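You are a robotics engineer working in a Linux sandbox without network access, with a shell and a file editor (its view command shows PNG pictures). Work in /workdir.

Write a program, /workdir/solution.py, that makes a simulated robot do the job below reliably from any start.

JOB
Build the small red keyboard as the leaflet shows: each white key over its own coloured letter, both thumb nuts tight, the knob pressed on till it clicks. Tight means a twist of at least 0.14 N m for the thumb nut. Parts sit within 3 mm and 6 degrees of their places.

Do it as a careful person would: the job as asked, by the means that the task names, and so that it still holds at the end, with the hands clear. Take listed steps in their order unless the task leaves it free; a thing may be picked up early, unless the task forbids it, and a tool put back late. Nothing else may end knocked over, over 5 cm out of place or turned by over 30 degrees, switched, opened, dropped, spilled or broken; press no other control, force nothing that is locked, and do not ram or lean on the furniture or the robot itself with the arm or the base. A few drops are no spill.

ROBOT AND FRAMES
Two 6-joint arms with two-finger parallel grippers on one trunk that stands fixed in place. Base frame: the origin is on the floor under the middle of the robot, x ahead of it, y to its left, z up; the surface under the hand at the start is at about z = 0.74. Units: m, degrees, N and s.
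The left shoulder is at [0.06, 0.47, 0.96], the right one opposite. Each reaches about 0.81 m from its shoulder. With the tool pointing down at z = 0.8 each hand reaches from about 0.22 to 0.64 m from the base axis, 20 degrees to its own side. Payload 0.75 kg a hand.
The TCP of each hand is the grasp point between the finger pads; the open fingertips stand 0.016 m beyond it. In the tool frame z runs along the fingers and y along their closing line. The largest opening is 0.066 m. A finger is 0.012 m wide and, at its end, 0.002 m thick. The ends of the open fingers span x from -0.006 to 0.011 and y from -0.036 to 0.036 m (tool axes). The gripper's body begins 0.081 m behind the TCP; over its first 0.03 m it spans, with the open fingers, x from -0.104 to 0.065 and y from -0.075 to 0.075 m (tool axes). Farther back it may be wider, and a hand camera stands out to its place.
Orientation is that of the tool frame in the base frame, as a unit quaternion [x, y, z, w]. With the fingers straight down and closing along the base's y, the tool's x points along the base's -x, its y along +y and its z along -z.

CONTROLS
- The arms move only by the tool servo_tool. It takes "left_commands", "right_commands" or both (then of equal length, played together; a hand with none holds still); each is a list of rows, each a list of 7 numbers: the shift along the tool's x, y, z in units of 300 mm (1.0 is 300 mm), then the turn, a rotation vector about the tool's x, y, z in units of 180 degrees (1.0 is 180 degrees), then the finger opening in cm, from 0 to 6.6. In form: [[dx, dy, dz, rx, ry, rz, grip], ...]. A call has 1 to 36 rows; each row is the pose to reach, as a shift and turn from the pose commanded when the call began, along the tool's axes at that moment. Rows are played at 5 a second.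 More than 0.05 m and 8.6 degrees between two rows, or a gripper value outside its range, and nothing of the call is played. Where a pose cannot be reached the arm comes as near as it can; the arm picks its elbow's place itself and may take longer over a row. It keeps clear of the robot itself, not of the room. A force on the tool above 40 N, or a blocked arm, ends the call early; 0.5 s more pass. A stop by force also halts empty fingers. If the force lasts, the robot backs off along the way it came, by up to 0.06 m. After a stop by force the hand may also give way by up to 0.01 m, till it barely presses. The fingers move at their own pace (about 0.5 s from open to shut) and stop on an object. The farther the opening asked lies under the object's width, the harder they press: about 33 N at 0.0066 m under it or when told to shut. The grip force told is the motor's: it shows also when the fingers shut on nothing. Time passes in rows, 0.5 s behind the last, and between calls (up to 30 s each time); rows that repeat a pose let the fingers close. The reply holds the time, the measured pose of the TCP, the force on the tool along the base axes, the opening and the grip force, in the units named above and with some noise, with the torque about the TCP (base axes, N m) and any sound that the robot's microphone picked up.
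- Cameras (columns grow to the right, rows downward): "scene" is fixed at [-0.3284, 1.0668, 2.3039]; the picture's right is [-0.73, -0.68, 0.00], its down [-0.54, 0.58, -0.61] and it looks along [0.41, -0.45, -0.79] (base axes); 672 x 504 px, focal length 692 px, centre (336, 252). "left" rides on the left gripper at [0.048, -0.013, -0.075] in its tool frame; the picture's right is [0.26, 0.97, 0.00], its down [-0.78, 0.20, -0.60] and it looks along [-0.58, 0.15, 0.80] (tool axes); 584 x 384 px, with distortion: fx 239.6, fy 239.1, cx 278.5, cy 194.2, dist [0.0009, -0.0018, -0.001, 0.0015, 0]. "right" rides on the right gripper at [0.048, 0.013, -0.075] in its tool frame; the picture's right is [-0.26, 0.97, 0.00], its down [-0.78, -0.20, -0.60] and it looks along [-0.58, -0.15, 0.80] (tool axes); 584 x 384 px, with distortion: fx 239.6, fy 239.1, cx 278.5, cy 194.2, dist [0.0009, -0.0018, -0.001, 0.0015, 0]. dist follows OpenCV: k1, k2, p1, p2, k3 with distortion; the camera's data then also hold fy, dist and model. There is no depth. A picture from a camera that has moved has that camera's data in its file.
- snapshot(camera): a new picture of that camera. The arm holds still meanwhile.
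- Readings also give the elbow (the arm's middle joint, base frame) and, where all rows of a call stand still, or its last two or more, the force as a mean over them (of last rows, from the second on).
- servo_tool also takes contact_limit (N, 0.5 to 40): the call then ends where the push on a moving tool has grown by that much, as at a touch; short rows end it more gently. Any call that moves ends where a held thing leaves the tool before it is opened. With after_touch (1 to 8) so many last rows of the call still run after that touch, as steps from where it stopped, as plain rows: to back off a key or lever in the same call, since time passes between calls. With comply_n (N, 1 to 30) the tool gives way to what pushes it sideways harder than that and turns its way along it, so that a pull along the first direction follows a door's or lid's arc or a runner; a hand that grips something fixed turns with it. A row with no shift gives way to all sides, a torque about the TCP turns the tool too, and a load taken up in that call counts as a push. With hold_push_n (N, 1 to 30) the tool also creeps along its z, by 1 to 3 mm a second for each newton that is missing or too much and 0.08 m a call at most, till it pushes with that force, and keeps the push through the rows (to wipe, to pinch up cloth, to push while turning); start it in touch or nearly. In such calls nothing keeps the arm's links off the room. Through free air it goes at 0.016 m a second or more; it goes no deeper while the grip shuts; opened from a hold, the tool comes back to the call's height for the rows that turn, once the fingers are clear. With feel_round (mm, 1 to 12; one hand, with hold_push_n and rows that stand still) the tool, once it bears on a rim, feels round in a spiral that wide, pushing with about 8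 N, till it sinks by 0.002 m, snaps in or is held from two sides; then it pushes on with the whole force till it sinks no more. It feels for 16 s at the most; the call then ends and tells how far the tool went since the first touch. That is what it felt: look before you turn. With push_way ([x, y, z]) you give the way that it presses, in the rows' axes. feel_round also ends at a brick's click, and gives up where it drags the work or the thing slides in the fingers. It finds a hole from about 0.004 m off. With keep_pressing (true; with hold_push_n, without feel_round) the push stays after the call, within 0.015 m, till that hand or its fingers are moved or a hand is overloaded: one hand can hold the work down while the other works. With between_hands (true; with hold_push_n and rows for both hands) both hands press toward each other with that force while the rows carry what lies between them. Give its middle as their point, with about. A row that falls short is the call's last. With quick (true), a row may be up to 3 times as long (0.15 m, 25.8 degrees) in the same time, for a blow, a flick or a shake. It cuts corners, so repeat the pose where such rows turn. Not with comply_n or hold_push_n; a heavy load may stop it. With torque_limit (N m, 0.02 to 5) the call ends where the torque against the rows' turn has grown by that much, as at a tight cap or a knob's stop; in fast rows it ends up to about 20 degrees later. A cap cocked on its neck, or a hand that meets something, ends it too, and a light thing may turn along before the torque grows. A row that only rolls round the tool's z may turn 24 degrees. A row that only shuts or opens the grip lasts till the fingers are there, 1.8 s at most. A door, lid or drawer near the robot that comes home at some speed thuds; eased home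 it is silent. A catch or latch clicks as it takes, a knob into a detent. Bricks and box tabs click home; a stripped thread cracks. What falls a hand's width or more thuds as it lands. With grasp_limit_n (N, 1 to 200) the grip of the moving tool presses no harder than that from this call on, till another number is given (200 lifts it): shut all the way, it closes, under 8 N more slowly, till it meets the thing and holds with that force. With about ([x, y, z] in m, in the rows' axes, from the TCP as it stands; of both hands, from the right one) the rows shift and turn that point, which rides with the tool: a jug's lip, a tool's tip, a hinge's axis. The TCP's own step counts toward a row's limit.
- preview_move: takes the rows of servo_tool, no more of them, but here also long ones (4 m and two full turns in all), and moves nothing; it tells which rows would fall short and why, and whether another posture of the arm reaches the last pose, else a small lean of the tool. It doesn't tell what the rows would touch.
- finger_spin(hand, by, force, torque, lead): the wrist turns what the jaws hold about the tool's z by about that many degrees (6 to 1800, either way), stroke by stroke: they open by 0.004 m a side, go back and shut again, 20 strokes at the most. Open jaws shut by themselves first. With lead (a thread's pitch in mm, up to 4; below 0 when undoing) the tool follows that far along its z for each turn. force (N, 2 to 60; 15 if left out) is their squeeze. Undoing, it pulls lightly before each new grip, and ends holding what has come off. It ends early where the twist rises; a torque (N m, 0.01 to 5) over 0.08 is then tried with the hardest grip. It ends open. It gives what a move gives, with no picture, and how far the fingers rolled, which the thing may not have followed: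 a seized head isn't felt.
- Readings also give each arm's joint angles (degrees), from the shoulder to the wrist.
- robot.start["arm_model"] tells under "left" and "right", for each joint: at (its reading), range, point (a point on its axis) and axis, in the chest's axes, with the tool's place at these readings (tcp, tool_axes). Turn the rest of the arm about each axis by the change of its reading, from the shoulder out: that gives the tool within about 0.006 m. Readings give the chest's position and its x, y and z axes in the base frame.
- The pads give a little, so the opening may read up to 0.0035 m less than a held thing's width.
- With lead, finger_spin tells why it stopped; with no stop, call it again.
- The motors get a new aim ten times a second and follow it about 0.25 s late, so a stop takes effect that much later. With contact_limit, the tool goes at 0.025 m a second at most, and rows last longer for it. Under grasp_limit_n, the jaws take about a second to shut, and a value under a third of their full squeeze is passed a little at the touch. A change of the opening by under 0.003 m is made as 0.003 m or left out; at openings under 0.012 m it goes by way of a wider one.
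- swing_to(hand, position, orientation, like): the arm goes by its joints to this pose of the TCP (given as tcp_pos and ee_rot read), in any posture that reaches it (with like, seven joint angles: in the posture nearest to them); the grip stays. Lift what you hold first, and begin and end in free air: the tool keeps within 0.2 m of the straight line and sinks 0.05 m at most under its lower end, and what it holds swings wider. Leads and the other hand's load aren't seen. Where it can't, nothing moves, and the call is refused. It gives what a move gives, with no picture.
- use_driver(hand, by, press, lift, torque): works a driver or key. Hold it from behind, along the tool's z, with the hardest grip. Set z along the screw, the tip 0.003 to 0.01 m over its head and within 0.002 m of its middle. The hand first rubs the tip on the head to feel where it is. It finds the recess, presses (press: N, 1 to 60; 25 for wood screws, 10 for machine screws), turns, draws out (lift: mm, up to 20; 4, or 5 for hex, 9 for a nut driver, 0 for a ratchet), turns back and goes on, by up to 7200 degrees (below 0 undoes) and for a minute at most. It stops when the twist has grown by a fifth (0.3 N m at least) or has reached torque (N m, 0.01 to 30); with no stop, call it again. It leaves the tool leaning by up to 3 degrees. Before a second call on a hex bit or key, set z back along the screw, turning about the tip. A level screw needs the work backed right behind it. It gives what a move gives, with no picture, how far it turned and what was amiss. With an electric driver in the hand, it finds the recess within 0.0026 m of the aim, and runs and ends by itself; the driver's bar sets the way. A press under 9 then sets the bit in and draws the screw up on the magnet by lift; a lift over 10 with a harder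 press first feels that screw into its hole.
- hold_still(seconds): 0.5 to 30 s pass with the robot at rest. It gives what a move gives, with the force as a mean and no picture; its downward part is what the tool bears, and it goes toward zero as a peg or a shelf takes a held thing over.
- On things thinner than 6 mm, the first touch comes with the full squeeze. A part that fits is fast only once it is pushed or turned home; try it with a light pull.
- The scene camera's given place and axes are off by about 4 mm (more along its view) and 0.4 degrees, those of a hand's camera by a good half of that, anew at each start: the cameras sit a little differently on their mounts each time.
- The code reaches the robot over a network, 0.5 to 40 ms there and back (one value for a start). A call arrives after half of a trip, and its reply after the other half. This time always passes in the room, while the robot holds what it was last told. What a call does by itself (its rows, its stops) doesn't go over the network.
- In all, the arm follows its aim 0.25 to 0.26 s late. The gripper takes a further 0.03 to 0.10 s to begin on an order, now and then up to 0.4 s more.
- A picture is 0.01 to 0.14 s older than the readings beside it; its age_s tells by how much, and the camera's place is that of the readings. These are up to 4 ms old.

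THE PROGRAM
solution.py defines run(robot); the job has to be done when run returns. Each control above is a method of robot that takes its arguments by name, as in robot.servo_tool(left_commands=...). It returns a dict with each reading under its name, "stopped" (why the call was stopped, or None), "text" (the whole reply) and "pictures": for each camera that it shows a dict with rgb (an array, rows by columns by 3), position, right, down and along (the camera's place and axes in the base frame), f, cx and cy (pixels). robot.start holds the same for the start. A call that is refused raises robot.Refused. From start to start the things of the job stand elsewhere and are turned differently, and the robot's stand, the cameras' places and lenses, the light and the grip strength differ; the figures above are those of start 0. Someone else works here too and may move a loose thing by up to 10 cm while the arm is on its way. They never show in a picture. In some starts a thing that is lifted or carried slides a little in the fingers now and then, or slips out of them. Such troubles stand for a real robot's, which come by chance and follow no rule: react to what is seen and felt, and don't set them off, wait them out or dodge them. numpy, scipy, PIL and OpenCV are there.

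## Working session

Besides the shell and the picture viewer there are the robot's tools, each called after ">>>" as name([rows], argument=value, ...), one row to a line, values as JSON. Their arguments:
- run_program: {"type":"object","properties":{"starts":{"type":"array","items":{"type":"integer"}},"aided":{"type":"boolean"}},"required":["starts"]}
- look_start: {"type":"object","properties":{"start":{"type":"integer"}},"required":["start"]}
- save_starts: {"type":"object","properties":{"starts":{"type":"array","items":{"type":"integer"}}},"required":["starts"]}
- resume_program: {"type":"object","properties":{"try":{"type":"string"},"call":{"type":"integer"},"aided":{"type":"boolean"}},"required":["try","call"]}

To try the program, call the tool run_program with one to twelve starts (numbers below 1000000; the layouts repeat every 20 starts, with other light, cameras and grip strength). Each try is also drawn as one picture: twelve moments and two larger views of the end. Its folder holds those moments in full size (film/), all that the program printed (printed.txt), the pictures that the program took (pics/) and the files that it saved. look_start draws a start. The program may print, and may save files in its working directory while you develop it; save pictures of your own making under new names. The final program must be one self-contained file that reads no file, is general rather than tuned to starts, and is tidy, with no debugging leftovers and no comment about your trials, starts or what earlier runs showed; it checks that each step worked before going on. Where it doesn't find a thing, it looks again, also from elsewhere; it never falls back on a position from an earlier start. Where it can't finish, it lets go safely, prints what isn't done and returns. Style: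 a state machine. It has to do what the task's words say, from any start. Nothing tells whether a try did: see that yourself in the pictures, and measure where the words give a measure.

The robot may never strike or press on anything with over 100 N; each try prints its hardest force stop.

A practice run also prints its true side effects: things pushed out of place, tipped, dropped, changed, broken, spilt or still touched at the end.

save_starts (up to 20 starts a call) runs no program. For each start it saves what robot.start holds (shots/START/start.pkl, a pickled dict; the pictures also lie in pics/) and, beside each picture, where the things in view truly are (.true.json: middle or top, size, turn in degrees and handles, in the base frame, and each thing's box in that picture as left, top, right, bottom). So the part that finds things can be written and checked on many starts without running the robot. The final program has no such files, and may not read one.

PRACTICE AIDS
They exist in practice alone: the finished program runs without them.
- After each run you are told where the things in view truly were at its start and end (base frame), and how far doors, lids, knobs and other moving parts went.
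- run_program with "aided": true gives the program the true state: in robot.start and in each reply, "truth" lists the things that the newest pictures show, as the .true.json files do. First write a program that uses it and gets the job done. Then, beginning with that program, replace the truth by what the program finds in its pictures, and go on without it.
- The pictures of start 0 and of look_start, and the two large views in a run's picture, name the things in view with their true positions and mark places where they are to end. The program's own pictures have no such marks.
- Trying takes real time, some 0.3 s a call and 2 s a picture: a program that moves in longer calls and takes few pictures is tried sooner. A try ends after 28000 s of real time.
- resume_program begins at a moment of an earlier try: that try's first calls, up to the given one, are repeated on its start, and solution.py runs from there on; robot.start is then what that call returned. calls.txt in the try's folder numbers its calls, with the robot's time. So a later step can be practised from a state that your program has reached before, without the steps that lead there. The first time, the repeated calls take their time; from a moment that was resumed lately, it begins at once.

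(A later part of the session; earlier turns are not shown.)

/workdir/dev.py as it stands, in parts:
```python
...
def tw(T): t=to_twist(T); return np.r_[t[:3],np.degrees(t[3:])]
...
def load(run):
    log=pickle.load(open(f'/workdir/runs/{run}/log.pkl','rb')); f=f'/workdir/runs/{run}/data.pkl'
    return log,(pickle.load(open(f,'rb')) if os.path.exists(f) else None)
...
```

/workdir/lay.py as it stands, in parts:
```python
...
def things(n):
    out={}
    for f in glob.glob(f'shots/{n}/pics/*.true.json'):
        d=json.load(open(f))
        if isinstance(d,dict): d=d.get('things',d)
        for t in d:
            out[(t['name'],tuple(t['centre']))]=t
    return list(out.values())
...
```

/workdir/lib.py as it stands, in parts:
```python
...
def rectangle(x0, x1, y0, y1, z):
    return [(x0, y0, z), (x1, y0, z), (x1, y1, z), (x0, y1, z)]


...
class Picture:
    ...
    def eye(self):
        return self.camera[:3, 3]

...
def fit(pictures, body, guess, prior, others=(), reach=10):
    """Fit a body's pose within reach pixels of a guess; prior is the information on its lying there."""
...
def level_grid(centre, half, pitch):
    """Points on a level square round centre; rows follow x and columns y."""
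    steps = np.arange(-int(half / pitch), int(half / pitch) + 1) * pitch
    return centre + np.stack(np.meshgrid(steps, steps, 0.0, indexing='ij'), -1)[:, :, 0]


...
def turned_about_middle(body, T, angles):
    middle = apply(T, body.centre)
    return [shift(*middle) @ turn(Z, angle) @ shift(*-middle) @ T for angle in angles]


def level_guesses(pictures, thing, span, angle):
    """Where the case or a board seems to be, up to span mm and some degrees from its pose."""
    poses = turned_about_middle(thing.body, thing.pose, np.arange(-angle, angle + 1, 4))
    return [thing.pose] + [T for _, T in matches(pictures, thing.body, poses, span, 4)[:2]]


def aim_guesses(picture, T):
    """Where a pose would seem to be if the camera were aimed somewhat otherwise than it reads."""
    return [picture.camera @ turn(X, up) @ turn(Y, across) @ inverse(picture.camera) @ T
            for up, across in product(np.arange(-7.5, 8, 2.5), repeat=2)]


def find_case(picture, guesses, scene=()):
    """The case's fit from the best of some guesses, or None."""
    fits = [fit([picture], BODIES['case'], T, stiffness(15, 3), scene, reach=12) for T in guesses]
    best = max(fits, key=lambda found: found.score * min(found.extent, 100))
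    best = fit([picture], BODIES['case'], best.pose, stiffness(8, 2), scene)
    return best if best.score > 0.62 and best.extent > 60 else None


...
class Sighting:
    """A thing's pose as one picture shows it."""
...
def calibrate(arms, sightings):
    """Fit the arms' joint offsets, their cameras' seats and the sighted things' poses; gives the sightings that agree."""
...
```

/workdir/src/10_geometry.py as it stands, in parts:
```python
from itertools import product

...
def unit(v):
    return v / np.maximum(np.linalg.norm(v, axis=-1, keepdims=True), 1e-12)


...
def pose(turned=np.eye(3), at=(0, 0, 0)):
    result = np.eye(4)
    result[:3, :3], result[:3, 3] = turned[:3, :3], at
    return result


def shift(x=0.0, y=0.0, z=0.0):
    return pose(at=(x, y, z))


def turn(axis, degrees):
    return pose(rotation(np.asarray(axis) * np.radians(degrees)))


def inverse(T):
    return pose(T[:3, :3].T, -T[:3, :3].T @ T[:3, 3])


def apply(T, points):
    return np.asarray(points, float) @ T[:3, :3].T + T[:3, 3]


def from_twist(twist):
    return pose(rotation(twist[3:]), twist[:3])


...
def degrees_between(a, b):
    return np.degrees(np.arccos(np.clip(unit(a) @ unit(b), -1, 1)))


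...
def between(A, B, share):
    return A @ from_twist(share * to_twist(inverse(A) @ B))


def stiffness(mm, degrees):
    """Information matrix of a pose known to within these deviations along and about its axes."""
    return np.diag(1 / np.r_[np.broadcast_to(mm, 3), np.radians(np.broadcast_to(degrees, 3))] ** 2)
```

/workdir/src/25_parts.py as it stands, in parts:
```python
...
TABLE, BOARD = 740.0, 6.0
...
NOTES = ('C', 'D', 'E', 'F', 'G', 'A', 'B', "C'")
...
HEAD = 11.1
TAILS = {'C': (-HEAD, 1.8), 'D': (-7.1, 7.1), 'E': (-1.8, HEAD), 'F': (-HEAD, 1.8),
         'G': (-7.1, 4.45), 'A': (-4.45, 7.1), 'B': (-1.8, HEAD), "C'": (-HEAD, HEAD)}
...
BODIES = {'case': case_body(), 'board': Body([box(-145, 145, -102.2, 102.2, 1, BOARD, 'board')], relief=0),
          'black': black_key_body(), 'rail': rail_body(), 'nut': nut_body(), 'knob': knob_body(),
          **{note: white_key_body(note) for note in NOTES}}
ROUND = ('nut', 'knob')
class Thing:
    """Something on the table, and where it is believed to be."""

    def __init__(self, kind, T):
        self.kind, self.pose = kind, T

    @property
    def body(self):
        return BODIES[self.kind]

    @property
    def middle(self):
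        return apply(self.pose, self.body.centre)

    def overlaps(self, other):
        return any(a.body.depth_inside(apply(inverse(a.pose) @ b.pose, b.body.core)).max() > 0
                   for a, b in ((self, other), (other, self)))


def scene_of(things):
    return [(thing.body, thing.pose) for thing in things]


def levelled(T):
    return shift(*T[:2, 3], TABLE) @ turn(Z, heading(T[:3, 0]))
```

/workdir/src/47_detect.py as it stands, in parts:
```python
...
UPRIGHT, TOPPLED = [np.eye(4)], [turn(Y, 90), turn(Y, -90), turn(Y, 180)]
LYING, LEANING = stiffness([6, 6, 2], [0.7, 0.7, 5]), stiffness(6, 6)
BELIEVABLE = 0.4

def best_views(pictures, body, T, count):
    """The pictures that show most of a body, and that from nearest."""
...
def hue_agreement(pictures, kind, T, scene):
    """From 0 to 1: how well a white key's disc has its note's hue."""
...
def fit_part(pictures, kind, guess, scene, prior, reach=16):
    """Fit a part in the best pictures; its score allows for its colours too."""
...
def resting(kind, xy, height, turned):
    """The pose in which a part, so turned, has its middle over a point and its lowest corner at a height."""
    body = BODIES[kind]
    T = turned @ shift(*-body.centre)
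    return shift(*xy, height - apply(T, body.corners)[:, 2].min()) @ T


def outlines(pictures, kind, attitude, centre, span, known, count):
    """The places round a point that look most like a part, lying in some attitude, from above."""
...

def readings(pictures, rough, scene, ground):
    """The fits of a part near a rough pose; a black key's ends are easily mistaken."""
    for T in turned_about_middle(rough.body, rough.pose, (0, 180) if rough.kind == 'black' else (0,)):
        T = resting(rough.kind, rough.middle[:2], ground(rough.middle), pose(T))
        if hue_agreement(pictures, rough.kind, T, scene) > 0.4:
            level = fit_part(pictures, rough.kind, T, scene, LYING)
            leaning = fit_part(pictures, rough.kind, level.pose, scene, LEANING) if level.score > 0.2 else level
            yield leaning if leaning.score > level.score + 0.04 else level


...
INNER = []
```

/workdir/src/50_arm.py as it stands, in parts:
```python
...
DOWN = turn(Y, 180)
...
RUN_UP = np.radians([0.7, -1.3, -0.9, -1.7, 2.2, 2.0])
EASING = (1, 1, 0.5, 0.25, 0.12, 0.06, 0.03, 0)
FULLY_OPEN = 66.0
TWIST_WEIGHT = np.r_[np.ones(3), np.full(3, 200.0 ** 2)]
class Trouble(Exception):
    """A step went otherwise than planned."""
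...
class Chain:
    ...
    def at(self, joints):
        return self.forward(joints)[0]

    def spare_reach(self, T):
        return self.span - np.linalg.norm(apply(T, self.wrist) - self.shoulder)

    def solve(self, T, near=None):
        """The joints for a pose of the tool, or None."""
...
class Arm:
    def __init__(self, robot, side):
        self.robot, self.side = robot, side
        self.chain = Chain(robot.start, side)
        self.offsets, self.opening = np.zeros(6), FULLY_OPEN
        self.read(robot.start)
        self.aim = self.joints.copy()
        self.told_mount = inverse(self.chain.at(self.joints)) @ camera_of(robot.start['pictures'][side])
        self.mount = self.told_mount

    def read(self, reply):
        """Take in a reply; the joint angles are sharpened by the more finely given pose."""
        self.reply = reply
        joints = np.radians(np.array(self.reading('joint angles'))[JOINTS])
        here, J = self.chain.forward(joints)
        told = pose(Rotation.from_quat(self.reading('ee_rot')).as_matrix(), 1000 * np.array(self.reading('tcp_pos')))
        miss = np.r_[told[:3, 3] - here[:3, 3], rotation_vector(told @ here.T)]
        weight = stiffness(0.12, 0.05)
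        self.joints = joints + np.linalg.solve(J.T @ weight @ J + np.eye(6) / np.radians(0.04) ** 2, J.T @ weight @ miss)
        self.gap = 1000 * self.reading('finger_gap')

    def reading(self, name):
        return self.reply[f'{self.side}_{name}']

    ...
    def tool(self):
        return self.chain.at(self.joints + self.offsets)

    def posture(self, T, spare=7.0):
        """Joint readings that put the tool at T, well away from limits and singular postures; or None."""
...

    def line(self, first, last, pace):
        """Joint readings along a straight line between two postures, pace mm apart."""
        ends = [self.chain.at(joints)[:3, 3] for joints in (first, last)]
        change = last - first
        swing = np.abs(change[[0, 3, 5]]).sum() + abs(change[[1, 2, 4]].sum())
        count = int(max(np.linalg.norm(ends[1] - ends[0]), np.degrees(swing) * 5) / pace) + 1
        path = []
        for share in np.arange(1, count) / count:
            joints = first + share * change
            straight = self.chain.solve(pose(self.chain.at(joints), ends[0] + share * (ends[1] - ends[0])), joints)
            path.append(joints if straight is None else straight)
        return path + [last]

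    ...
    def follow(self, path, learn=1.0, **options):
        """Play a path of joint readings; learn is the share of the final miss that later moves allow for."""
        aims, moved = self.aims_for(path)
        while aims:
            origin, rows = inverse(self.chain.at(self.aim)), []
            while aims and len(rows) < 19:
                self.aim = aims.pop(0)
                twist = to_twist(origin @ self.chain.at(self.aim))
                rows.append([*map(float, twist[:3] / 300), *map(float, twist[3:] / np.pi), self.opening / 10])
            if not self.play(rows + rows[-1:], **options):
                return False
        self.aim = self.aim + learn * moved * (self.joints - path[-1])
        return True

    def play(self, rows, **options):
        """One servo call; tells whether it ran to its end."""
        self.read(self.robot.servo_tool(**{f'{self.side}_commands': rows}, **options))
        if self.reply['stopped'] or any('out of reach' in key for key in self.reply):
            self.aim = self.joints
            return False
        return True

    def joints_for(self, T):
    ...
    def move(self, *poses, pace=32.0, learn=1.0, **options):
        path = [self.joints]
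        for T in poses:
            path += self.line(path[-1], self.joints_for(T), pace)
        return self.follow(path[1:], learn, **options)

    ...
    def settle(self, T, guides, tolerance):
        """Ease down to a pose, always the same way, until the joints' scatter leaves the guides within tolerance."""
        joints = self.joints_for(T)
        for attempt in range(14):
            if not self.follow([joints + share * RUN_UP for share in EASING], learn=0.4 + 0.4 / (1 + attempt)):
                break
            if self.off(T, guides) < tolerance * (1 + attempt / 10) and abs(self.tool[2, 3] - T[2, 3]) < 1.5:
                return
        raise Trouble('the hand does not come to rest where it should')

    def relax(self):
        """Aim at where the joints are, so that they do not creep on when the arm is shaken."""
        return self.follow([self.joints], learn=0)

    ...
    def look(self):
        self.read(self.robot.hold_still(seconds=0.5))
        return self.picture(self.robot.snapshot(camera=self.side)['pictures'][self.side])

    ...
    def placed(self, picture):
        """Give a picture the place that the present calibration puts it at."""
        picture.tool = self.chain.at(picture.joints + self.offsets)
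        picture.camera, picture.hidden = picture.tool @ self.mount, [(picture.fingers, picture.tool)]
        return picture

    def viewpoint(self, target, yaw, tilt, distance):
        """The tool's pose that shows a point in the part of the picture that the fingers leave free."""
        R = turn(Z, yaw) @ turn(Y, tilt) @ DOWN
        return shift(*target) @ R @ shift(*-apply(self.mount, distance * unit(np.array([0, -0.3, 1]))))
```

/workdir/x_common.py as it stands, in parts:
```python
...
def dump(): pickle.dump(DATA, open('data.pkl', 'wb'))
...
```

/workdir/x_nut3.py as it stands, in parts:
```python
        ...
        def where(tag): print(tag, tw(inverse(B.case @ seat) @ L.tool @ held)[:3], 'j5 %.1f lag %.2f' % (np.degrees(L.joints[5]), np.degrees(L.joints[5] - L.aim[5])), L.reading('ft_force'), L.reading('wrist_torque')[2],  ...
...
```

```bash
cd /workdir && cp -r src /tmp/src_before && python - <<'E'
import re
def sub(f,a,b,n=1):
    s=open(f).read(); assert a in s,(f,a); open(f,'w').write(s.replace(a,b,n))
sub('src/10_geometry.py','from itertools import product','from collections import Counter\nfrom itertools import product')
sub('src/10_geometry.py','''def from_twist(twist):''','''def apply_each(poses, points):
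    return np.asarray(points, float) @ poses[:, :3, :3].swapaxes(1, 2) + poses[:, None, :3, 3]


def from_twist(twist):''')
sub('src/10_geometry.py','''def stiffness(mm, degrees):''','''def carried(information, T):
    """Information on a pose, as it bears on a frame that rides with it at T."""
    R = T[:3, :3]
    adjoint = np.block([[R, np.cross(T[:3, 3], R.T).T], [np.zeros((3, 3)), R]])
    return adjoint.T @ information @ adjoint


def stiffness(mm, degrees):''')
sub('src/25_parts.py','''    """Something on the table, and where it is believed to be."""

    def __init__(self, kind, T):
        self.kind, self.pose = kind, T
''','''    """Something on the table, and where it is believed to be; a built-in part has a seat in the case."""

    def __init__(self, kind, T):
        self.kind, self.pose, self.seat = kind, T, None
''')
sub('src/25_parts.py','''    def overlaps(self, other):''','''    @property
    def top(self):
        return apply(self.pose, self.body.corners)[:, 2].max()

    def overlaps(self, other):''')
f='src/47_detect.py'
s=open(f).read()
s=re.sub(r"            INNER.append.*\n","",s); s=re.sub(r"    INNER\[:\].*\n","",s)
s=s[:s.index('def readings(')]+'''def lookalikes(thing, score):
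    """Other poses that a part which fits so well may have: a black key's ends and a round part's sides are alike."""
    if thing.kind == 'black':
        return [(T, LYING) for T in turned_about_middle(thing.body, thing.pose, [180])]
    if thing.kind in ROUND and score < CONVINCING:
        tilts = [turn(Z, yaw) @ turn(Y, tilt) for tilt in (30, 60, 90, 120) for yaw in range(0, 360, 45)]
        return [(shift(*thing.middle) @ R @ shift(*-thing.body.centre), TUMBLED)
                for R in tilts + [np.eye(4), turn(Y, 180)]]
    return []


def best_reading(pictures, thing, scene, doubting):
    """A part's best fit near its pose; simpler readings are preferred."""
    def fitted(T, prior):
        first = fit_part(pictures, thing.kind, T, scene, prior)
        leaning = fit_part(pictures, thing.kind, first.pose, scene, LEANING) if prior is LYING and first.score > 0.2 else first
        return leaning if leaning.score > first.score + 0.04 else first

    best = fitted(thing.pose, LYING)
    others = [fitted(*other) for other in lookalikes(thing, best.score)] if doubting else []
    return max([best] + others, key=lambda found: found.score + 0.04 * (found is best and thing.kind in ROUND))


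def detect(areas, wanted, known, ground, doubted, toppled):
    """Search areas (pictures, centre, span) for some kinds of parts beside the known things."""
    found = []
    for paint in ('ivory', 'walnut', 'brass', 'ebony'):
        kinds, options = [kind for kind in wanted if BODIES[kind].paint == paint], []
        scene = scene_of(known + found)
        for kind, (pictures, centre, span) in product(dict.fromkeys(kinds), areas):
            for attitude in TOPPLED if toppled and kind not in ROUND else UPRIGHT:
                for rough in outlines(pictures, kind, attitude, centre, span, known + found, 4 + 2 * kinds.count(kind)):
                    rough.pose = resting(kind, rough.middle[:2], ground(rough.middle), pose(rough.pose))
                    if hue_agreement(pictures, kind, rough.pose, scene) > 0.4:
                        reading = best_reading(pictures, rough, scene, toppled or kind == 'black')
                        options.append((reading.score, Thing(kind, reading.pose)))
        for score, thing in sorted(options, key=lambda option: 0.1 * sum(map(option[1].overlaps, doubted)) - option[0]):
            if score > BELIEVABLE and thing.kind in kinds and not any(map(thing.overlaps, known + found)):
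                kinds.remove(thing.kind)
                found.append(thing)
    return found


'''
s=s.replace("LYING, LEANING = stiffness([6, 6, 2], [0.7, 0.7, 5]), stiffness(6, 6)\nBELIEVABLE = 0.4","LYING, LEANING, TUMBLED = stiffness([6, 6, 2], [0.7, 0.7, 5]), stiffness(6, 6), stiffness(5, 15)\nBELIEVABLE, CONVINCING = 0.4, 0.72")
open(f,'w').write(s)

f='src/50_arm.py'
sub(f,"""        return self.span - np.linalg.norm(apply(T, self.wrist) - self.shoulder)""","""        return self.span - np.linalg.norm(T[..., :3, :] @ np.r_[self.wrist, 1] - self.shoulder, axis=-1)""")
sub(f,"""        self.offsets, self.opening = np.zeros(6), FULLY_OPEN
""","""        self.offsets, self.opening = np.zeros(6), FULLY_OPEN
        self.load, self.held = None, np.eye(4)
""")
sub(f,"""        self.gap = 1000 * self.reading('finger_gap')
""","""        self.gap = 1000 * self.reading('finger_gap')
        if self.load:
            self.load.pose = self.tool @ self.held
""")
sub(f,"""                return False
        self.aim = self.aim + learn * moved * (self.joints - path[-1])
        return True
""","""                raise Trouble(f'the {self.side} arm was stopped: {self.reply["stopped"] or "out of reach"}')
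        self.aim = self.aim + learn * moved * (self.joints - path[-1])
""")
sub(f,"""        if self.reply['stopped'] or any('out of reach' in key for key in self.reply):
            self.aim = self.joints
            return False
        return True
""","""        short = self.reply['stopped'] or any('out of reach' in key for key in self.reply)
        self.aim = self.joints if short else self.aim
        if self.load and self.gap < EMPTY_GAP:
            raise Trouble('the part has slipped from the fingers')
        return not short
""")
sub(f,"FULLY_OPEN = 66.0","FULLY_OPEN, EMPTY_GAP = 66.0, 5.0")
sub(f,"        return self.follow(path[1:], learn, **options)","        self.follow(path[1:], learn, **options)")
sub(f,"""            if not self.follow([joints + share * RUN_UP for share in EASING], learn=0.4 + 0.4 / (1 + attempt)):
                break
""","""            self.follow([joints + share * RUN_UP for share in EASING], learn=0.4 + 0.4 / (1 + attempt))
""")
sub(f,"        return self.follow([self.joints], learn=0)","        self.follow([self.joints], learn=0)")
sub(f,"""    def line(self, first""","""    def rolled(self, T, degrees):
        \"\"\"The pose T, turned about the tool's z so that the last joint reads so much.\"\"\"
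        joints = self.chain.solve(T)
        if joints is None:
            raise Trouble('a pose is out of reach')
        return self.chain.at(np.r_[joints[:5], np.radians(degrees) + self.offsets[5]])

    def line(self, first""")
E
cat > src/60_bench.py <<'E'
# ---------------------------------------------------------------------------
# The bench: what is known to lie where, and how the hands get about over it.
# ---------------------------------------------------------------------------

TIP = np.array([0, 0, 16.0])
PALM = np.array([(x, y, z) for x in np.linspace(-104, 65, 8) for y in np.linspace(-75, 75, 7) for z in (-81,)]
                + rectangle(-104, 65, -75, 75, -110) + rectangle(-104, 65, -75, 75, -140) + rectangle(25, 65, -35, 35, -60))
KIT = Counter(NOTES + ('black',) * 5 + ('rail', 'nut', 'nut', 'knob'))

# Views: a point in the case's frame, the hand's yaw and tilt, and the camera's distance.
CASE_VIEWS = {
    'left': [((0, -20), 0, 5, 260), ((0, -20), 30, 15, 230), ((-20, 0), 65, 20, 200), ((0, -20), 0, 30, 190),
             ((0, -20), -20, -20, 190), ((20, 0), -80, -10, 200), ((0, 0), -60, 30, 190), ((-50, -40), 0, 0, 160),
             ((50, -40), 0, 0, 160)],
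    'right': [((40, -20), 60, -20, 340), ((40, -20), 100, -20, 320), ((70, -30), 70, -40, 260), ((70, -30), 20, -10, 340)]}
SIDE_POINTS = np.array([(200, -70), (200, 60), (315, 70), (430, 60), (430, -70), (315, -70)])
ROLLED_VIEWS = [((300, 10), *wish) for wish in ((-60, 25, 200), (70, -20, 190), (150, 10, 200), (0, -20, 160))]


class Bench:
    def __init__(self, robot):
        self.left, self.right = self.arms = Arm(robot, 'left'), Arm(robot, 'right')
        self.case = Thing('case', shift(420, self.left.tool[1, 3], TABLE) @ turn(Z, -90))
        self.things, self.boards, self.sightings, self.doubted = [], [], [], []

    @property
    def loose(self):
        return [thing for thing in self.things if thing.seat is None]

    def scene(self, without=None):
        return scene_of(thing for thing in self.things + [self.case] if thing is not without)

    def place_case(self, T):
        self.case.pose = T
        for thing in self.things:
            thing.pose = thing.pose if thing.seat is None else T @ thing.seat

    def on_boards(self, points):
        inside = np.zeros(points.shape[:-1], bool)
        for board in self.boards:
            inside |= (np.abs(apply(inverse(board.pose), points)[..., :2]) < board.body.high[:2]).all(-1)
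        return inside

    def ground(self, point):
        return TABLE + BOARD * (self.on_boards(point) or not self.boards)

    # Getting about

    def overreach(self, poses):
        """How far the palm gets into the room behind the kit, where the leaflet leans."""
        points = apply_each(poses.reshape(-1, 4, 4), PALM)
        return (points[..., 0] - self.case.pose[0, 3] - 120 - 0.3 * (points[..., 2] - TABLE)).max(1).clip(0)

    def lacking_height(self, arm, T):
        """How far the hand at T, with its load, is under the height at which it clears everything."""
        points = np.vstack([PALM, TIP] + ([apply(arm.held, arm.load.body.corners)] if arm.load else []))
        highest = max([self.case.top] + [thing.top for thing in self.things if thing is not arm.load])
        return highest + 30 - apply(T, points)[:, 2].min()

    def raised(self, arm, T, height):
        """A pose so much higher, drawn in as far as the arm's reach asks."""
        T = shift(z=max(0.0, height)) @ T
        return shift(*unit(T[:3, 3] - arm.chain.shoulder) * min(0.0, 1.2 * (arm.chain.spare_reach(T) - 6))) @ T

    def rise(self, arm):
        if self.lacking_height(arm, arm.tool) > 10:
            arm.move(self.raised(arm, arm.tool, self.lacking_height(arm, arm.tool) + 3), pace=12)

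    def park(self, arm):
        side = np.sign(arm.chain.shoulder[1])
        if side * arm.tool[1, 3] < 380:
            self.cross(arm, shift(340, 430 * side, 950) @ DOWN)

    def cross(self, arm, T):
        """Go up, over everything, and down to a pose."""
        self.rise(arm)
        halfway = pose(between(arm.tool, T, 0.5), T[:3, 3]) if arm.tool[:3, 2] @ T[:3, 2] < 0.9 else T
        height = max(self.lacking_height(arm, T), self.lacking_height(arm, halfway))
        arm.move(self.raised(arm, T, height), pace=24 if arm.load else 32)
        if height > 2:
            arm.move(T, pace=12)

    def travel(self, arm, T):
        """Go to a pose, with the other arm out of the way."""
        other = self.right if arm is self.left else self.left
        if abs(T[1, 3] - other.tool[1, 3]) < 450:
            self.park(other)
        self.cross(arm, T)

    # Looking

    def view(self, arm, target, yaw=0.0, tilt=0.0, distance=180.0):
        """The viewpoint on a target that is nearest to the wished one and safe to reach; or None."""
        changes = product(range(-180, 180, 20), range(-50, 31, 10), (1, 1.25, 1.5))
        for more_yaw, more_tilt, farther in sorted(changes, key=lambda c: abs(c[0]) / 30 + abs(c[1]) / 10 + 6 * c[2]):
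            T = arm.viewpoint(target, yaw + more_yaw, tilt + more_tilt, distance * farther)
            if (-50 < tilt + more_tilt < 35 and arm.chain.spare_reach(T) > 7 and self.lacking_height(arm, T) < 10
                    and not self.overreach(T) and arm.posture(T) is not None):
                return T
        return None

    def look_at(self, arm, target, *wish):
        """A picture of a target; from where the hand is, if it can get to no better place."""
        T = self.view(arm, target, *wish)
        if T is not None:
            self.travel(arm, T)
        return arm.look()

    def tour(self, arm, views):
        for point, *wish in views:
            yield self.look_at(arm, apply(self.case.pose, (*point, 18)), *wish)

    def nearest_arm(self, point):
        return min(self.arms, key=lambda arm: np.linalg.norm(arm.chain.shoulder - point))

    def sight_case(self, picture):
        """Search a picture for the case, and let what is found improve the calibration."""
        first = not self.sightings
        found = None if first else find_case(picture, [self.case.pose])
        found = found or find_case(picture, level_guesses([picture], self.case, *((200, 32) if first else (60, 8))))
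        found = found or find_case(picture, aim_guesses(picture, self.case.pose))
        if found:
            self.case.pose = found.pose if first else self.case.pose
            self.sightings = calibrate(self.arms, self.sightings + [Sighting(picture, self.case, found)])

    def sight_keys(self, areas):
        """Let the white keys, which lie far from the case, improve the calibration."""
        pictures = [picture for area in areas for picture in area[0]]
        keys, sightings = detect(areas, NOTES, [self.case], self.ground, [], False), []
        for key in keys:
            others = scene_of(thing for thing in keys + [self.case] if thing is not key)
            for picture in best_views(pictures, key.body, key.pose, 7):
                found = fit([picture], key.body, key.pose, stiffness(6, 2), others, 14)
                sightings += [Sighting(picture, key, found)] * int(found.score > 0.7 and found.extent > 45)
        calibrate(self.arms, self.sightings + sightings)
        for picture in pictures:
            picture.arm.placed(picture)

    def side_areas(self, yaw):
        """Pictures of the table on both sides of the case."""
        areas = []
        for arm, side in zip(self.arms, (-1, 1)):
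            views = [(point, yaw, 10, 220) for point in SIDE_POINTS * (side, 1)] + ROLLED_VIEWS * (side > 0)
            areas.append((list(self.tour(arm, views)), apply(self.case.pose, (320 * side, 0, 0)), 220))
        return areas

    def find_boards(self, areas):
        boards = []
        for pictures, centre, _ in areas:
            board = Thing('board', pose(self.case.pose, centre))
            fits = [fit(pictures, board.body, T, stiffness([10, 10, 1], [0.3, 0.3, 3]), self.scene(), 12)
                    for T in level_guesses(pictures, board, 100, 28)]
            best = max(fits, key=lambda found: found.score)
            boards += [Thing('board', levelled(best.pose))] * int(best.score > 0.4)
        self.boards = max(boards, self.boards, key=len)

    def take_stock(self, areas, toppled):
        """Add the parts that the areas show to those that are known."""
        missing = list((KIT - Counter(thing.kind for thing in self.things)).elements())
        self.things += detect(areas, missing, self.things + [self.case], self.ground, self.doubted, toppled)

    def revise(self, pictures, centre, span):
        """Refit the loose parts round a point, and forget those that are not where they were."""
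        for thing in [thing for thing in self.loose if np.linalg.norm(thing.middle - centre) < span]:
            found = best_reading(pictures, thing, self.scene(thing), False)
            if found.score > BELIEVABLE:
                thing.pose = found.pose
            elif found.extent > 12:
                self.things.remove(thing)

    def follow_case(self, picture):
        """Refit the case in a near picture; tells whether it is where it was."""
        prior = stiffness([2, 2, 1], [0.05, 0.05, 0.7])
        found = fit([picture], self.case.body, levelled(self.case.pose), prior, self.scene(self.case), 8)
        if found.score > 0.55:
            self.place_case(found.pose)
        return found.score > 0.55

    def find_case_again(self):
        for view in CASE_VIEWS['left'][:3]:
            picture, = self.tour(self.left, [view])
            found = find_case(picture, level_guesses([picture], self.case, 120, 32), self.scene(self.case))
            if found:
                return self.place_case(levelled(found.pose))
        raise Trouble('the case is not to be seen')


E
cat > src/70_planner.py <<'E'
# ---------------------------------------------------------------------------
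# Planning: how to grip a part, and where to set it down to grip it anew.
# ---------------------------------------------------------------------------

def hand_points(opening):
    """Points on the fingers and the palm in the tool's frame, and the room that each needs round it."""
    fingers = [(x, side * (opening / 2 + y), 16 - 74 * share)
               for share in (0, 0.07, 0.15, 0.25, 0.4, 0.6, 1) for side in (1, -1)
               for x in np.linspace(-6 - 11 * share, 11 + 14 * share, 4) for y in (0, 2 + 25 * share)]
    return np.vstack([fingers, PALM]), np.r_[np.zeros(len(fingers)), np.full(len(PALM), 7.0)]


class Grasp:
    """The tool's pose in a part's frame. With a fitting grasp the part can go to its seat."""

    def __init__(self, tips, width, slack, cost, fitting):
        self.tool, self.width, self.opening = tips @ DOWN @ shift(*-TIP), width, width + 2 * slack
        self.cost, self.fitting = cost + (7 - slack) / 6, fitting


def long_grasps(kind, depth, balance, sections):
    """Grasps across sections (y, left, right, height, whether fitting) of a part with its weight at y = balance."""
    for section, side, pitch, flip, slack in product(sections, range(0, 360, 90), range(-30, 31, 15), (90, -90), (7, 4)):
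        y, left, right, height, fitting = section
        width, thickness = (height, right - left) if side % 180 else (right - left, height)
        tips = (shift((left + right) / 2, y, height / 2) @ turn(Y, side) @ shift(z=thickness / 2 - depth + abs(pitch) / 10)
                @ turn(X, pitch) @ turn(Z, flip))
        grasp = Grasp(tips, width, slack, abs(y - balance) / 50 + abs(pitch) / 40, fitting and side == pitch == 0)
        if apply(inverse(grasp.tool), BODIES[kind].corners)[:, 2].min() > -55:
            yield grasp


def round_grasps(middle, width):
    for pitch, slack in product(range(-165, 181, 15), (7, 4)):
        yield Grasp(shift(z=middle) @ turn(X, pitch) @ shift(z=-4) @ turn(Z, 90), width, slack, abs(pitch) / 90, pitch == 0)


GRASPS = {
    'black': list(long_grasps('black', 8.5, -8, [(y, -5.5, 5.5, 31, True) for y in (-24, -8, 6)])),
    'rail': list(long_grasps('rail', 9, 0, [(y, -11, 11, 14, y == 23.5) for y in (-60, -23.5, 23.5, 60)])),
    'nut': list(round_grasps(8, 22.5)), 'knob': list(round_grasps(11, 20)),
    **{note: list(long_grasps(note, 7, -20, [(y, -HEAD, HEAD, 20, True) for y in (-52, -30)]
                              + [(y, *TAILS[note], 20, True) for y in (3, 25, 48)])) for note in NOTES}}


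def symmetries(kind):
    return np.array([turn(Z, yaw) for yaw in range(0, 360, 15 if kind in ROUND else 180 if kind == 'rail' else 360)])


class Relief:
    """How much level room there is beside some things, at any height."""

    SIZE = np.array([700, 1500])

    def __init__(self, centre, scene):
        self.origin = centre[:2] - self.SIZE / 2
        self.heights = np.full(self.SIZE, TABLE, np.float32)
        solids = [apply(T, piece.corners) for body, T in scene for piece in body.pieces if piece.edges != 'top']
        for corners in sorted(solids, key=lambda corners: corners[:, 2].max()):
            outline = cv2.convexHull(np.int32((corners[:, :2] - self.origin).round())[:, ::-1].copy())
            cv2.fillConvexPoly(self.heights, outline, 2.0 * round(corners[:, 2].max() / 2))
        self.levels = np.unique(self.heights)
        self.maps = np.array([np.clip(self.distance(self.heights < level) - self.distance(self.heights >= level), -60, 60)
                              for level in np.r_[self.levels, np.inf]], np.float16)

    @staticmethod
    def distance(mask):
        return cv2.distanceTransform(np.uint8(mask), cv2.DIST_L2, 5)

    def cells(self, points):
        return tuple(np.moveaxis(np.clip((points[..., :2] - self.origin).round(), 0, self.SIZE - 1).astype(int), -1, 0))

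    def room(self, points, under):
        """From each point to the nearest thing that comes up to so far under it; negative inside."""
        return self.maps[(np.searchsorted(self.levels, points[..., 2] - under), *self.cells(points))].astype(float)

    def highest(self, point, radius):
        return self.heights[self.cells(level_grid(point, radius, 1))].max()


class Plan:
    """Which arm grips a part how; rest is where it is set down, or None if it goes to its seat."""

    def __init__(self, cost, arm, grasp, symmetry, rest=None):
        self.cost, self.arm, self.grasp, self.symmetry, self.rest = cost, arm, grasp, symmetry, rest


class Planner:
    HOVER, REGRIP_COST = 35.0, 3.0

    def __init__(self, bench, thing, seat, failed):
        self.bench, self.thing, self.seat, self.failed = bench, thing, seat, failed
        self.grasps, self.turns = GRASPS[thing.kind], symmetries(thing.kind)
        self.relief = Relief(bench.case.middle, bench.scene(thing) + scene_of(bench.boards))
        self.places = None

    def strain(self, arm, tools):
        """The cost of some poses for an arm: near its full stretch, near the leaflet, or with the wrist wound up."""
        spare = arm.chain.spare_reach(shift(z=self.HOVER) @ tools)
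        wound = 1 - (tools[:, :2, 0] * unit(arm.chain.shoulder[:2] - tools[:, :2, 3])).sum(1)
        cost = 2 * (1 - spare / 40).clip(0) ** 2 + 0.25 * wound ** 2 + self.bench.overreach(tools) / 8
        return np.where(spare > 7, cost, np.inf)

    def costs(self, arm, grasp, poses, least_room):
        """The cost of having the hand at a grasp, for each of some poses of the part."""
        tools = poses @ grasp.tool
        costs = np.where((tools[:, 2, 2] < -0.45) & (np.abs(tools[:, 2, 1]) < 0.35), 4 * np.abs(tools[:, 2, 1]), np.inf)
        chosen = np.isfinite(costs) & (arm.chain.spare_reach(tools) > 7)
        points, needs = hand_points(grasp.opening) if chosen.any() else (np.zeros((1, 3)), 0)
        room = (self.relief.room(apply_each(tools[chosen], points), 1.5 + needs) - 1.5 * needs).min(1)
        crowding = np.where(room > least_room, 2 * (1 - room / 6).clip(0) ** 2, np.inf)
        costs[chosen] += grasp.cost + 1.5 * self.failed.count(grasp) + crowding + self.strain(arm, tools[chosen])
        return np.where(chosen, costs, np.inf)

    def reachable(self, arm, T):
        return all(arm.posture(shift(z=height) @ T, 5) is not None for height in (0, self.HOVER))

    def picks(self, arms, grasps):
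        """The ways to pick the part up, the cheapest first."""
        poses = self.thing.pose @ self.turns
        plans = [Plan(cost, arm, grasp, symmetry) for arm, grasp in product(arms, grasps)
                 for cost, symmetry in zip(self.costs(arm, grasp, poses, -3), self.turns) if np.isfinite(cost)]
        return (plan for plan in sorted(plans, key=lambda plan: plan.cost)
                if self.reachable(plan.arm, self.thing.pose @ plan.symmetry @ plan.grasp.tool))

    def fitting(self):
        """The grasps with which the left arm can bring the part to its seat, and what that costs."""
        left, grasps = self.bench.left, [grasp for grasp in self.grasps if grasp.fitting]
        if self.thing.kind in ROUND:
            return dict.fromkeys(grasps, 0.0)
        tools = {grasp: self.bench.case.pose @ shift(z=10) @ self.seat @ grasp.tool for grasp in grasps}
        return {grasp: self.strain(left, T[None])[0] for grasp, T in tools.items() if self.reachable(left, T)}

    def free_poses(self, attitude):
        """The poses, so turned, in which the part has level and known ground under it and room round it."""
        bench, body, kind = self.bench, self.thing.body, self.thing.kind
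        centre = np.r_[bench.case.middle[0] - 40, 0.5 * self.thing.middle[1].clip(0), TABLE]
        spots = level_grid(centre, 240, 10).reshape(-1, 3)
        known = np.vstack([apply(thing.pose, thing.body.corners) for thing in bench.boards + [bench.case]])
        bounds = ConvexHull(known[:, :2]).equations
        spots = spots[((spots[:, :2] @ bounds[:, :2].T + bounds[:, 2]).max(1) < -15) & (spots[:, 0] < bench.case.middle[0] + 70)]
        spots[:, 2] += BOARD * bench.on_boards(spots)
        spots = spots[self.relief.room(spots, -2) > 12]
        poses = []
        for yaw in range(0, 360, 15):
            T = resting(kind, (0, 0), 0, turn(Z, yaw) @ attitude)
            outline = apply(T, body.points[::3]) * (1, 1, 0)
            foot = spots[:, None] + 0.7 * outline[::3]
            level = (bench.on_boards(foot) == (spots[:, 2:] > TABLE)).all(1)
            room = self.relief.room(spots[:, None] + outline, -2).min(1)
            poses += [(shift(*spot) @ T, (1 - gap / 16).clip(0) ** 2) for spot, gap in zip(spots[level], room[level]) if gap > 4]
        return np.array([T for T, _ in poses]).reshape(-1, 4, 4), np.array([cost for _, cost in poses])

    def rests(self):
        """For each attitude to set the part down in: the poses, and what it costs to go on from there."""
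        if self.places is None:
            is_round, fitting = self.thing.kind in ROUND, self.fitting()
            poses, costs = self.free_poses(np.eye(4))
            onward = [cost + self.costs(self.bench.left, grasp, poses, 1) for grasp, cost in fitting.items()]
            costs = costs + np.min(onward + [np.full(len(poses), np.inf)], axis=0)
            best = np.argsort(costs)[:min(1200, np.isfinite(costs).sum())]
            self.places = [(poses[best] @ resting(self.thing.kind, (0, 0), 0, turn(X, lean)), costs[best] + abs(lean) / 12)
                           if lean else (poses[best], costs[best]) for lean in ((0, 20, -20, 40, -40) if is_round else (0,))]
            if self.thing.pose[2, 2] < 0.7 and self.thing.pose[2, 1] < 0.9:
                poses, costs = self.free_poses(turn(X, 90))
                onward = [self.costs(arm, grasp, poses, 4) for arm, grasp in product(self.bench.arms, self.grasps)
                          if -0.9 < grasp.tool[2, 2] < -0.7 and grasp.tool[1, 2] < 0 and grasp.opening > grasp.width + 10]
                self.places.append((poses, costs + np.min(onward, axis=0) + 2 * self.REGRIP_COST))
        return self.places

    def with_rest(self, plan):
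        """A pick, with the best place to set the part down from it; or None."""
        options = []
        for poses, onward in self.rests():
            way = np.linalg.norm(poses[:, :3, 3] - self.thing.middle, axis=1)
            costs = onward + self.costs(plan.arm, plan.grasp, poses, 1) + way / 400
            options += [(costs[i], poses[i]) for i in np.argsort(costs)[:6] if np.isfinite(costs[i])]
        for cost, rest in sorted(options, key=lambda option: option[0]):
            if self.reachable(plan.arm, rest @ plan.grasp.tool):
                return Plan(plan.cost + cost + self.REGRIP_COST, plan.arm, plan.grasp, plan.symmetry, rest)
        return None

    def best(self):
        """The cheapest plan, or None."""
        fitting, plans = self.fitting(), []
        for plan in self.picks([self.bench.left], fitting):
            plans.append(Plan(plan.cost + fitting[plan.grasp], plan.arm, plan.grasp, plan.symmetry))
        if min([plan.cost for plan in plans], default=np.inf) > self.REGRIP_COST + 1:
            cheapest = {}
            for plan in self.picks(self.bench.arms, self.grasps):
                cheapest.setdefault((plan.arm, plan.grasp), plan)
            plans += filter(None, map(self.with_rest, list(cheapest.values())[:50]))
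        return min(plans, key=lambda plan: plan.cost, default=None)


E
cat > t_plan.py <<'E'
from dev import *
import lay
def upgrade(B):
    B.doubted=[]; B.case.seat=None
    for a in B.arms: a.load=None; a.held=np.eye(4)
def stock(n):
    B,A,_=pickle.load(open(f'/tmp/ref{n}.pkl','rb')); upgrade(B); t=time.time()
    areas=[([p for p in A if p.arm is arm],apply(B.case.pose,(x,0,0)),220) for arm,x in zip(B.arms,(-320,320))]
    B.take_stock(areas,False); t1=time.time()-t; k=len(B.things); B.find_boards(areas); t2=time.time()-t; B.take_stock(areas,True)
    print(n,k,len(B.things),len(B.boards),'%.0f %.0f %.0f'%(t1,t2,time.time()-t),[tw(inverse(B.case.pose)@b.pose)[[0,1,5]].round().tolist() for b in B.boards],[(t.kind,int(degrees_between(t.pose[:3,2],Z))) for t in B.things if t.pose[2,2]<.995])
    B.sightings=[]; pickle.dump(B,open(f'/tmp/bench{n}.pkl','wb'))
if __name__=='__main__':
    for n in map(int,sys.argv[1:]): stock(n)
E
export OMP_NUM_THREADS=1 OPENBLAS_NUM_THREADS=1; python -c "import dev"; (python t_plan.py 8 9 10 11 12 13 > /tmp/o1 2>&1 & sleep 2; python t_plan.py 14 15 16 17 18 19 >/tmp/o2 2>&1; wait); cat /tmp/o1 /tmp/o2
```

```text
8 16 17 2 44 47 60 [[-308.0, 11.0, 10.0], [289.0, 68.0, 5.0]] [("C'", 13), ('F', 89)]
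9 16 17 2 46 49 63 [[-303.0, 1.0, -2.0], [302.0, -39.0, -4.0]] [('F', 6), ('nut', 43)]
10 17 17 2 40 41 41 [[-296.0, -22.0, 8.0], [310.0, -11.0, -2.0]] []
11 17 17 2 46 48 48 [[-297.0, -46.0, -3.0], [285.0, -14.0, 1.0]] []
12 17 17 2 40 42 42 [[-284.0, -15.0, 1.0], [305.0, -4.0, 1.0]] []
13 17 17 2 41 43 43 [[-309.0, 1.0, -0.0], [295.0, -23.0, -2.0]] []
14 17 17 2 52 55 55 [[-332.0, -15.0, 1.0], [315.0, -25.0, 10.0]] [('black', 6)]
15 17 17 2 43 45 45 [[-291.0, 3.0, 2.0], [296.0, -5.0, -2.0]] []
16 17 17 2 47 49 49 [[-297.0, 35.0, -6.0], [296.0, -6.0, -2.0]] [('F', 7), ('G', 6), ('black', 9)]
17 17 17 2 42 44 44 [[-297.0, 15.0, -6.0], [327.0, -19.0, -0.0]] [('black', 8)]
18 17 17 2 46 48 48 [[-317.0, -39.0, 3.0], [305.0, 4.0, -3.0]] [('knob', 14), ('black', 6)]
19 17 17 2 36 38 38 [[-295.0, -30.0, 2.0], [297.0, -16.0, -4.0]] [('black', 9)]
```

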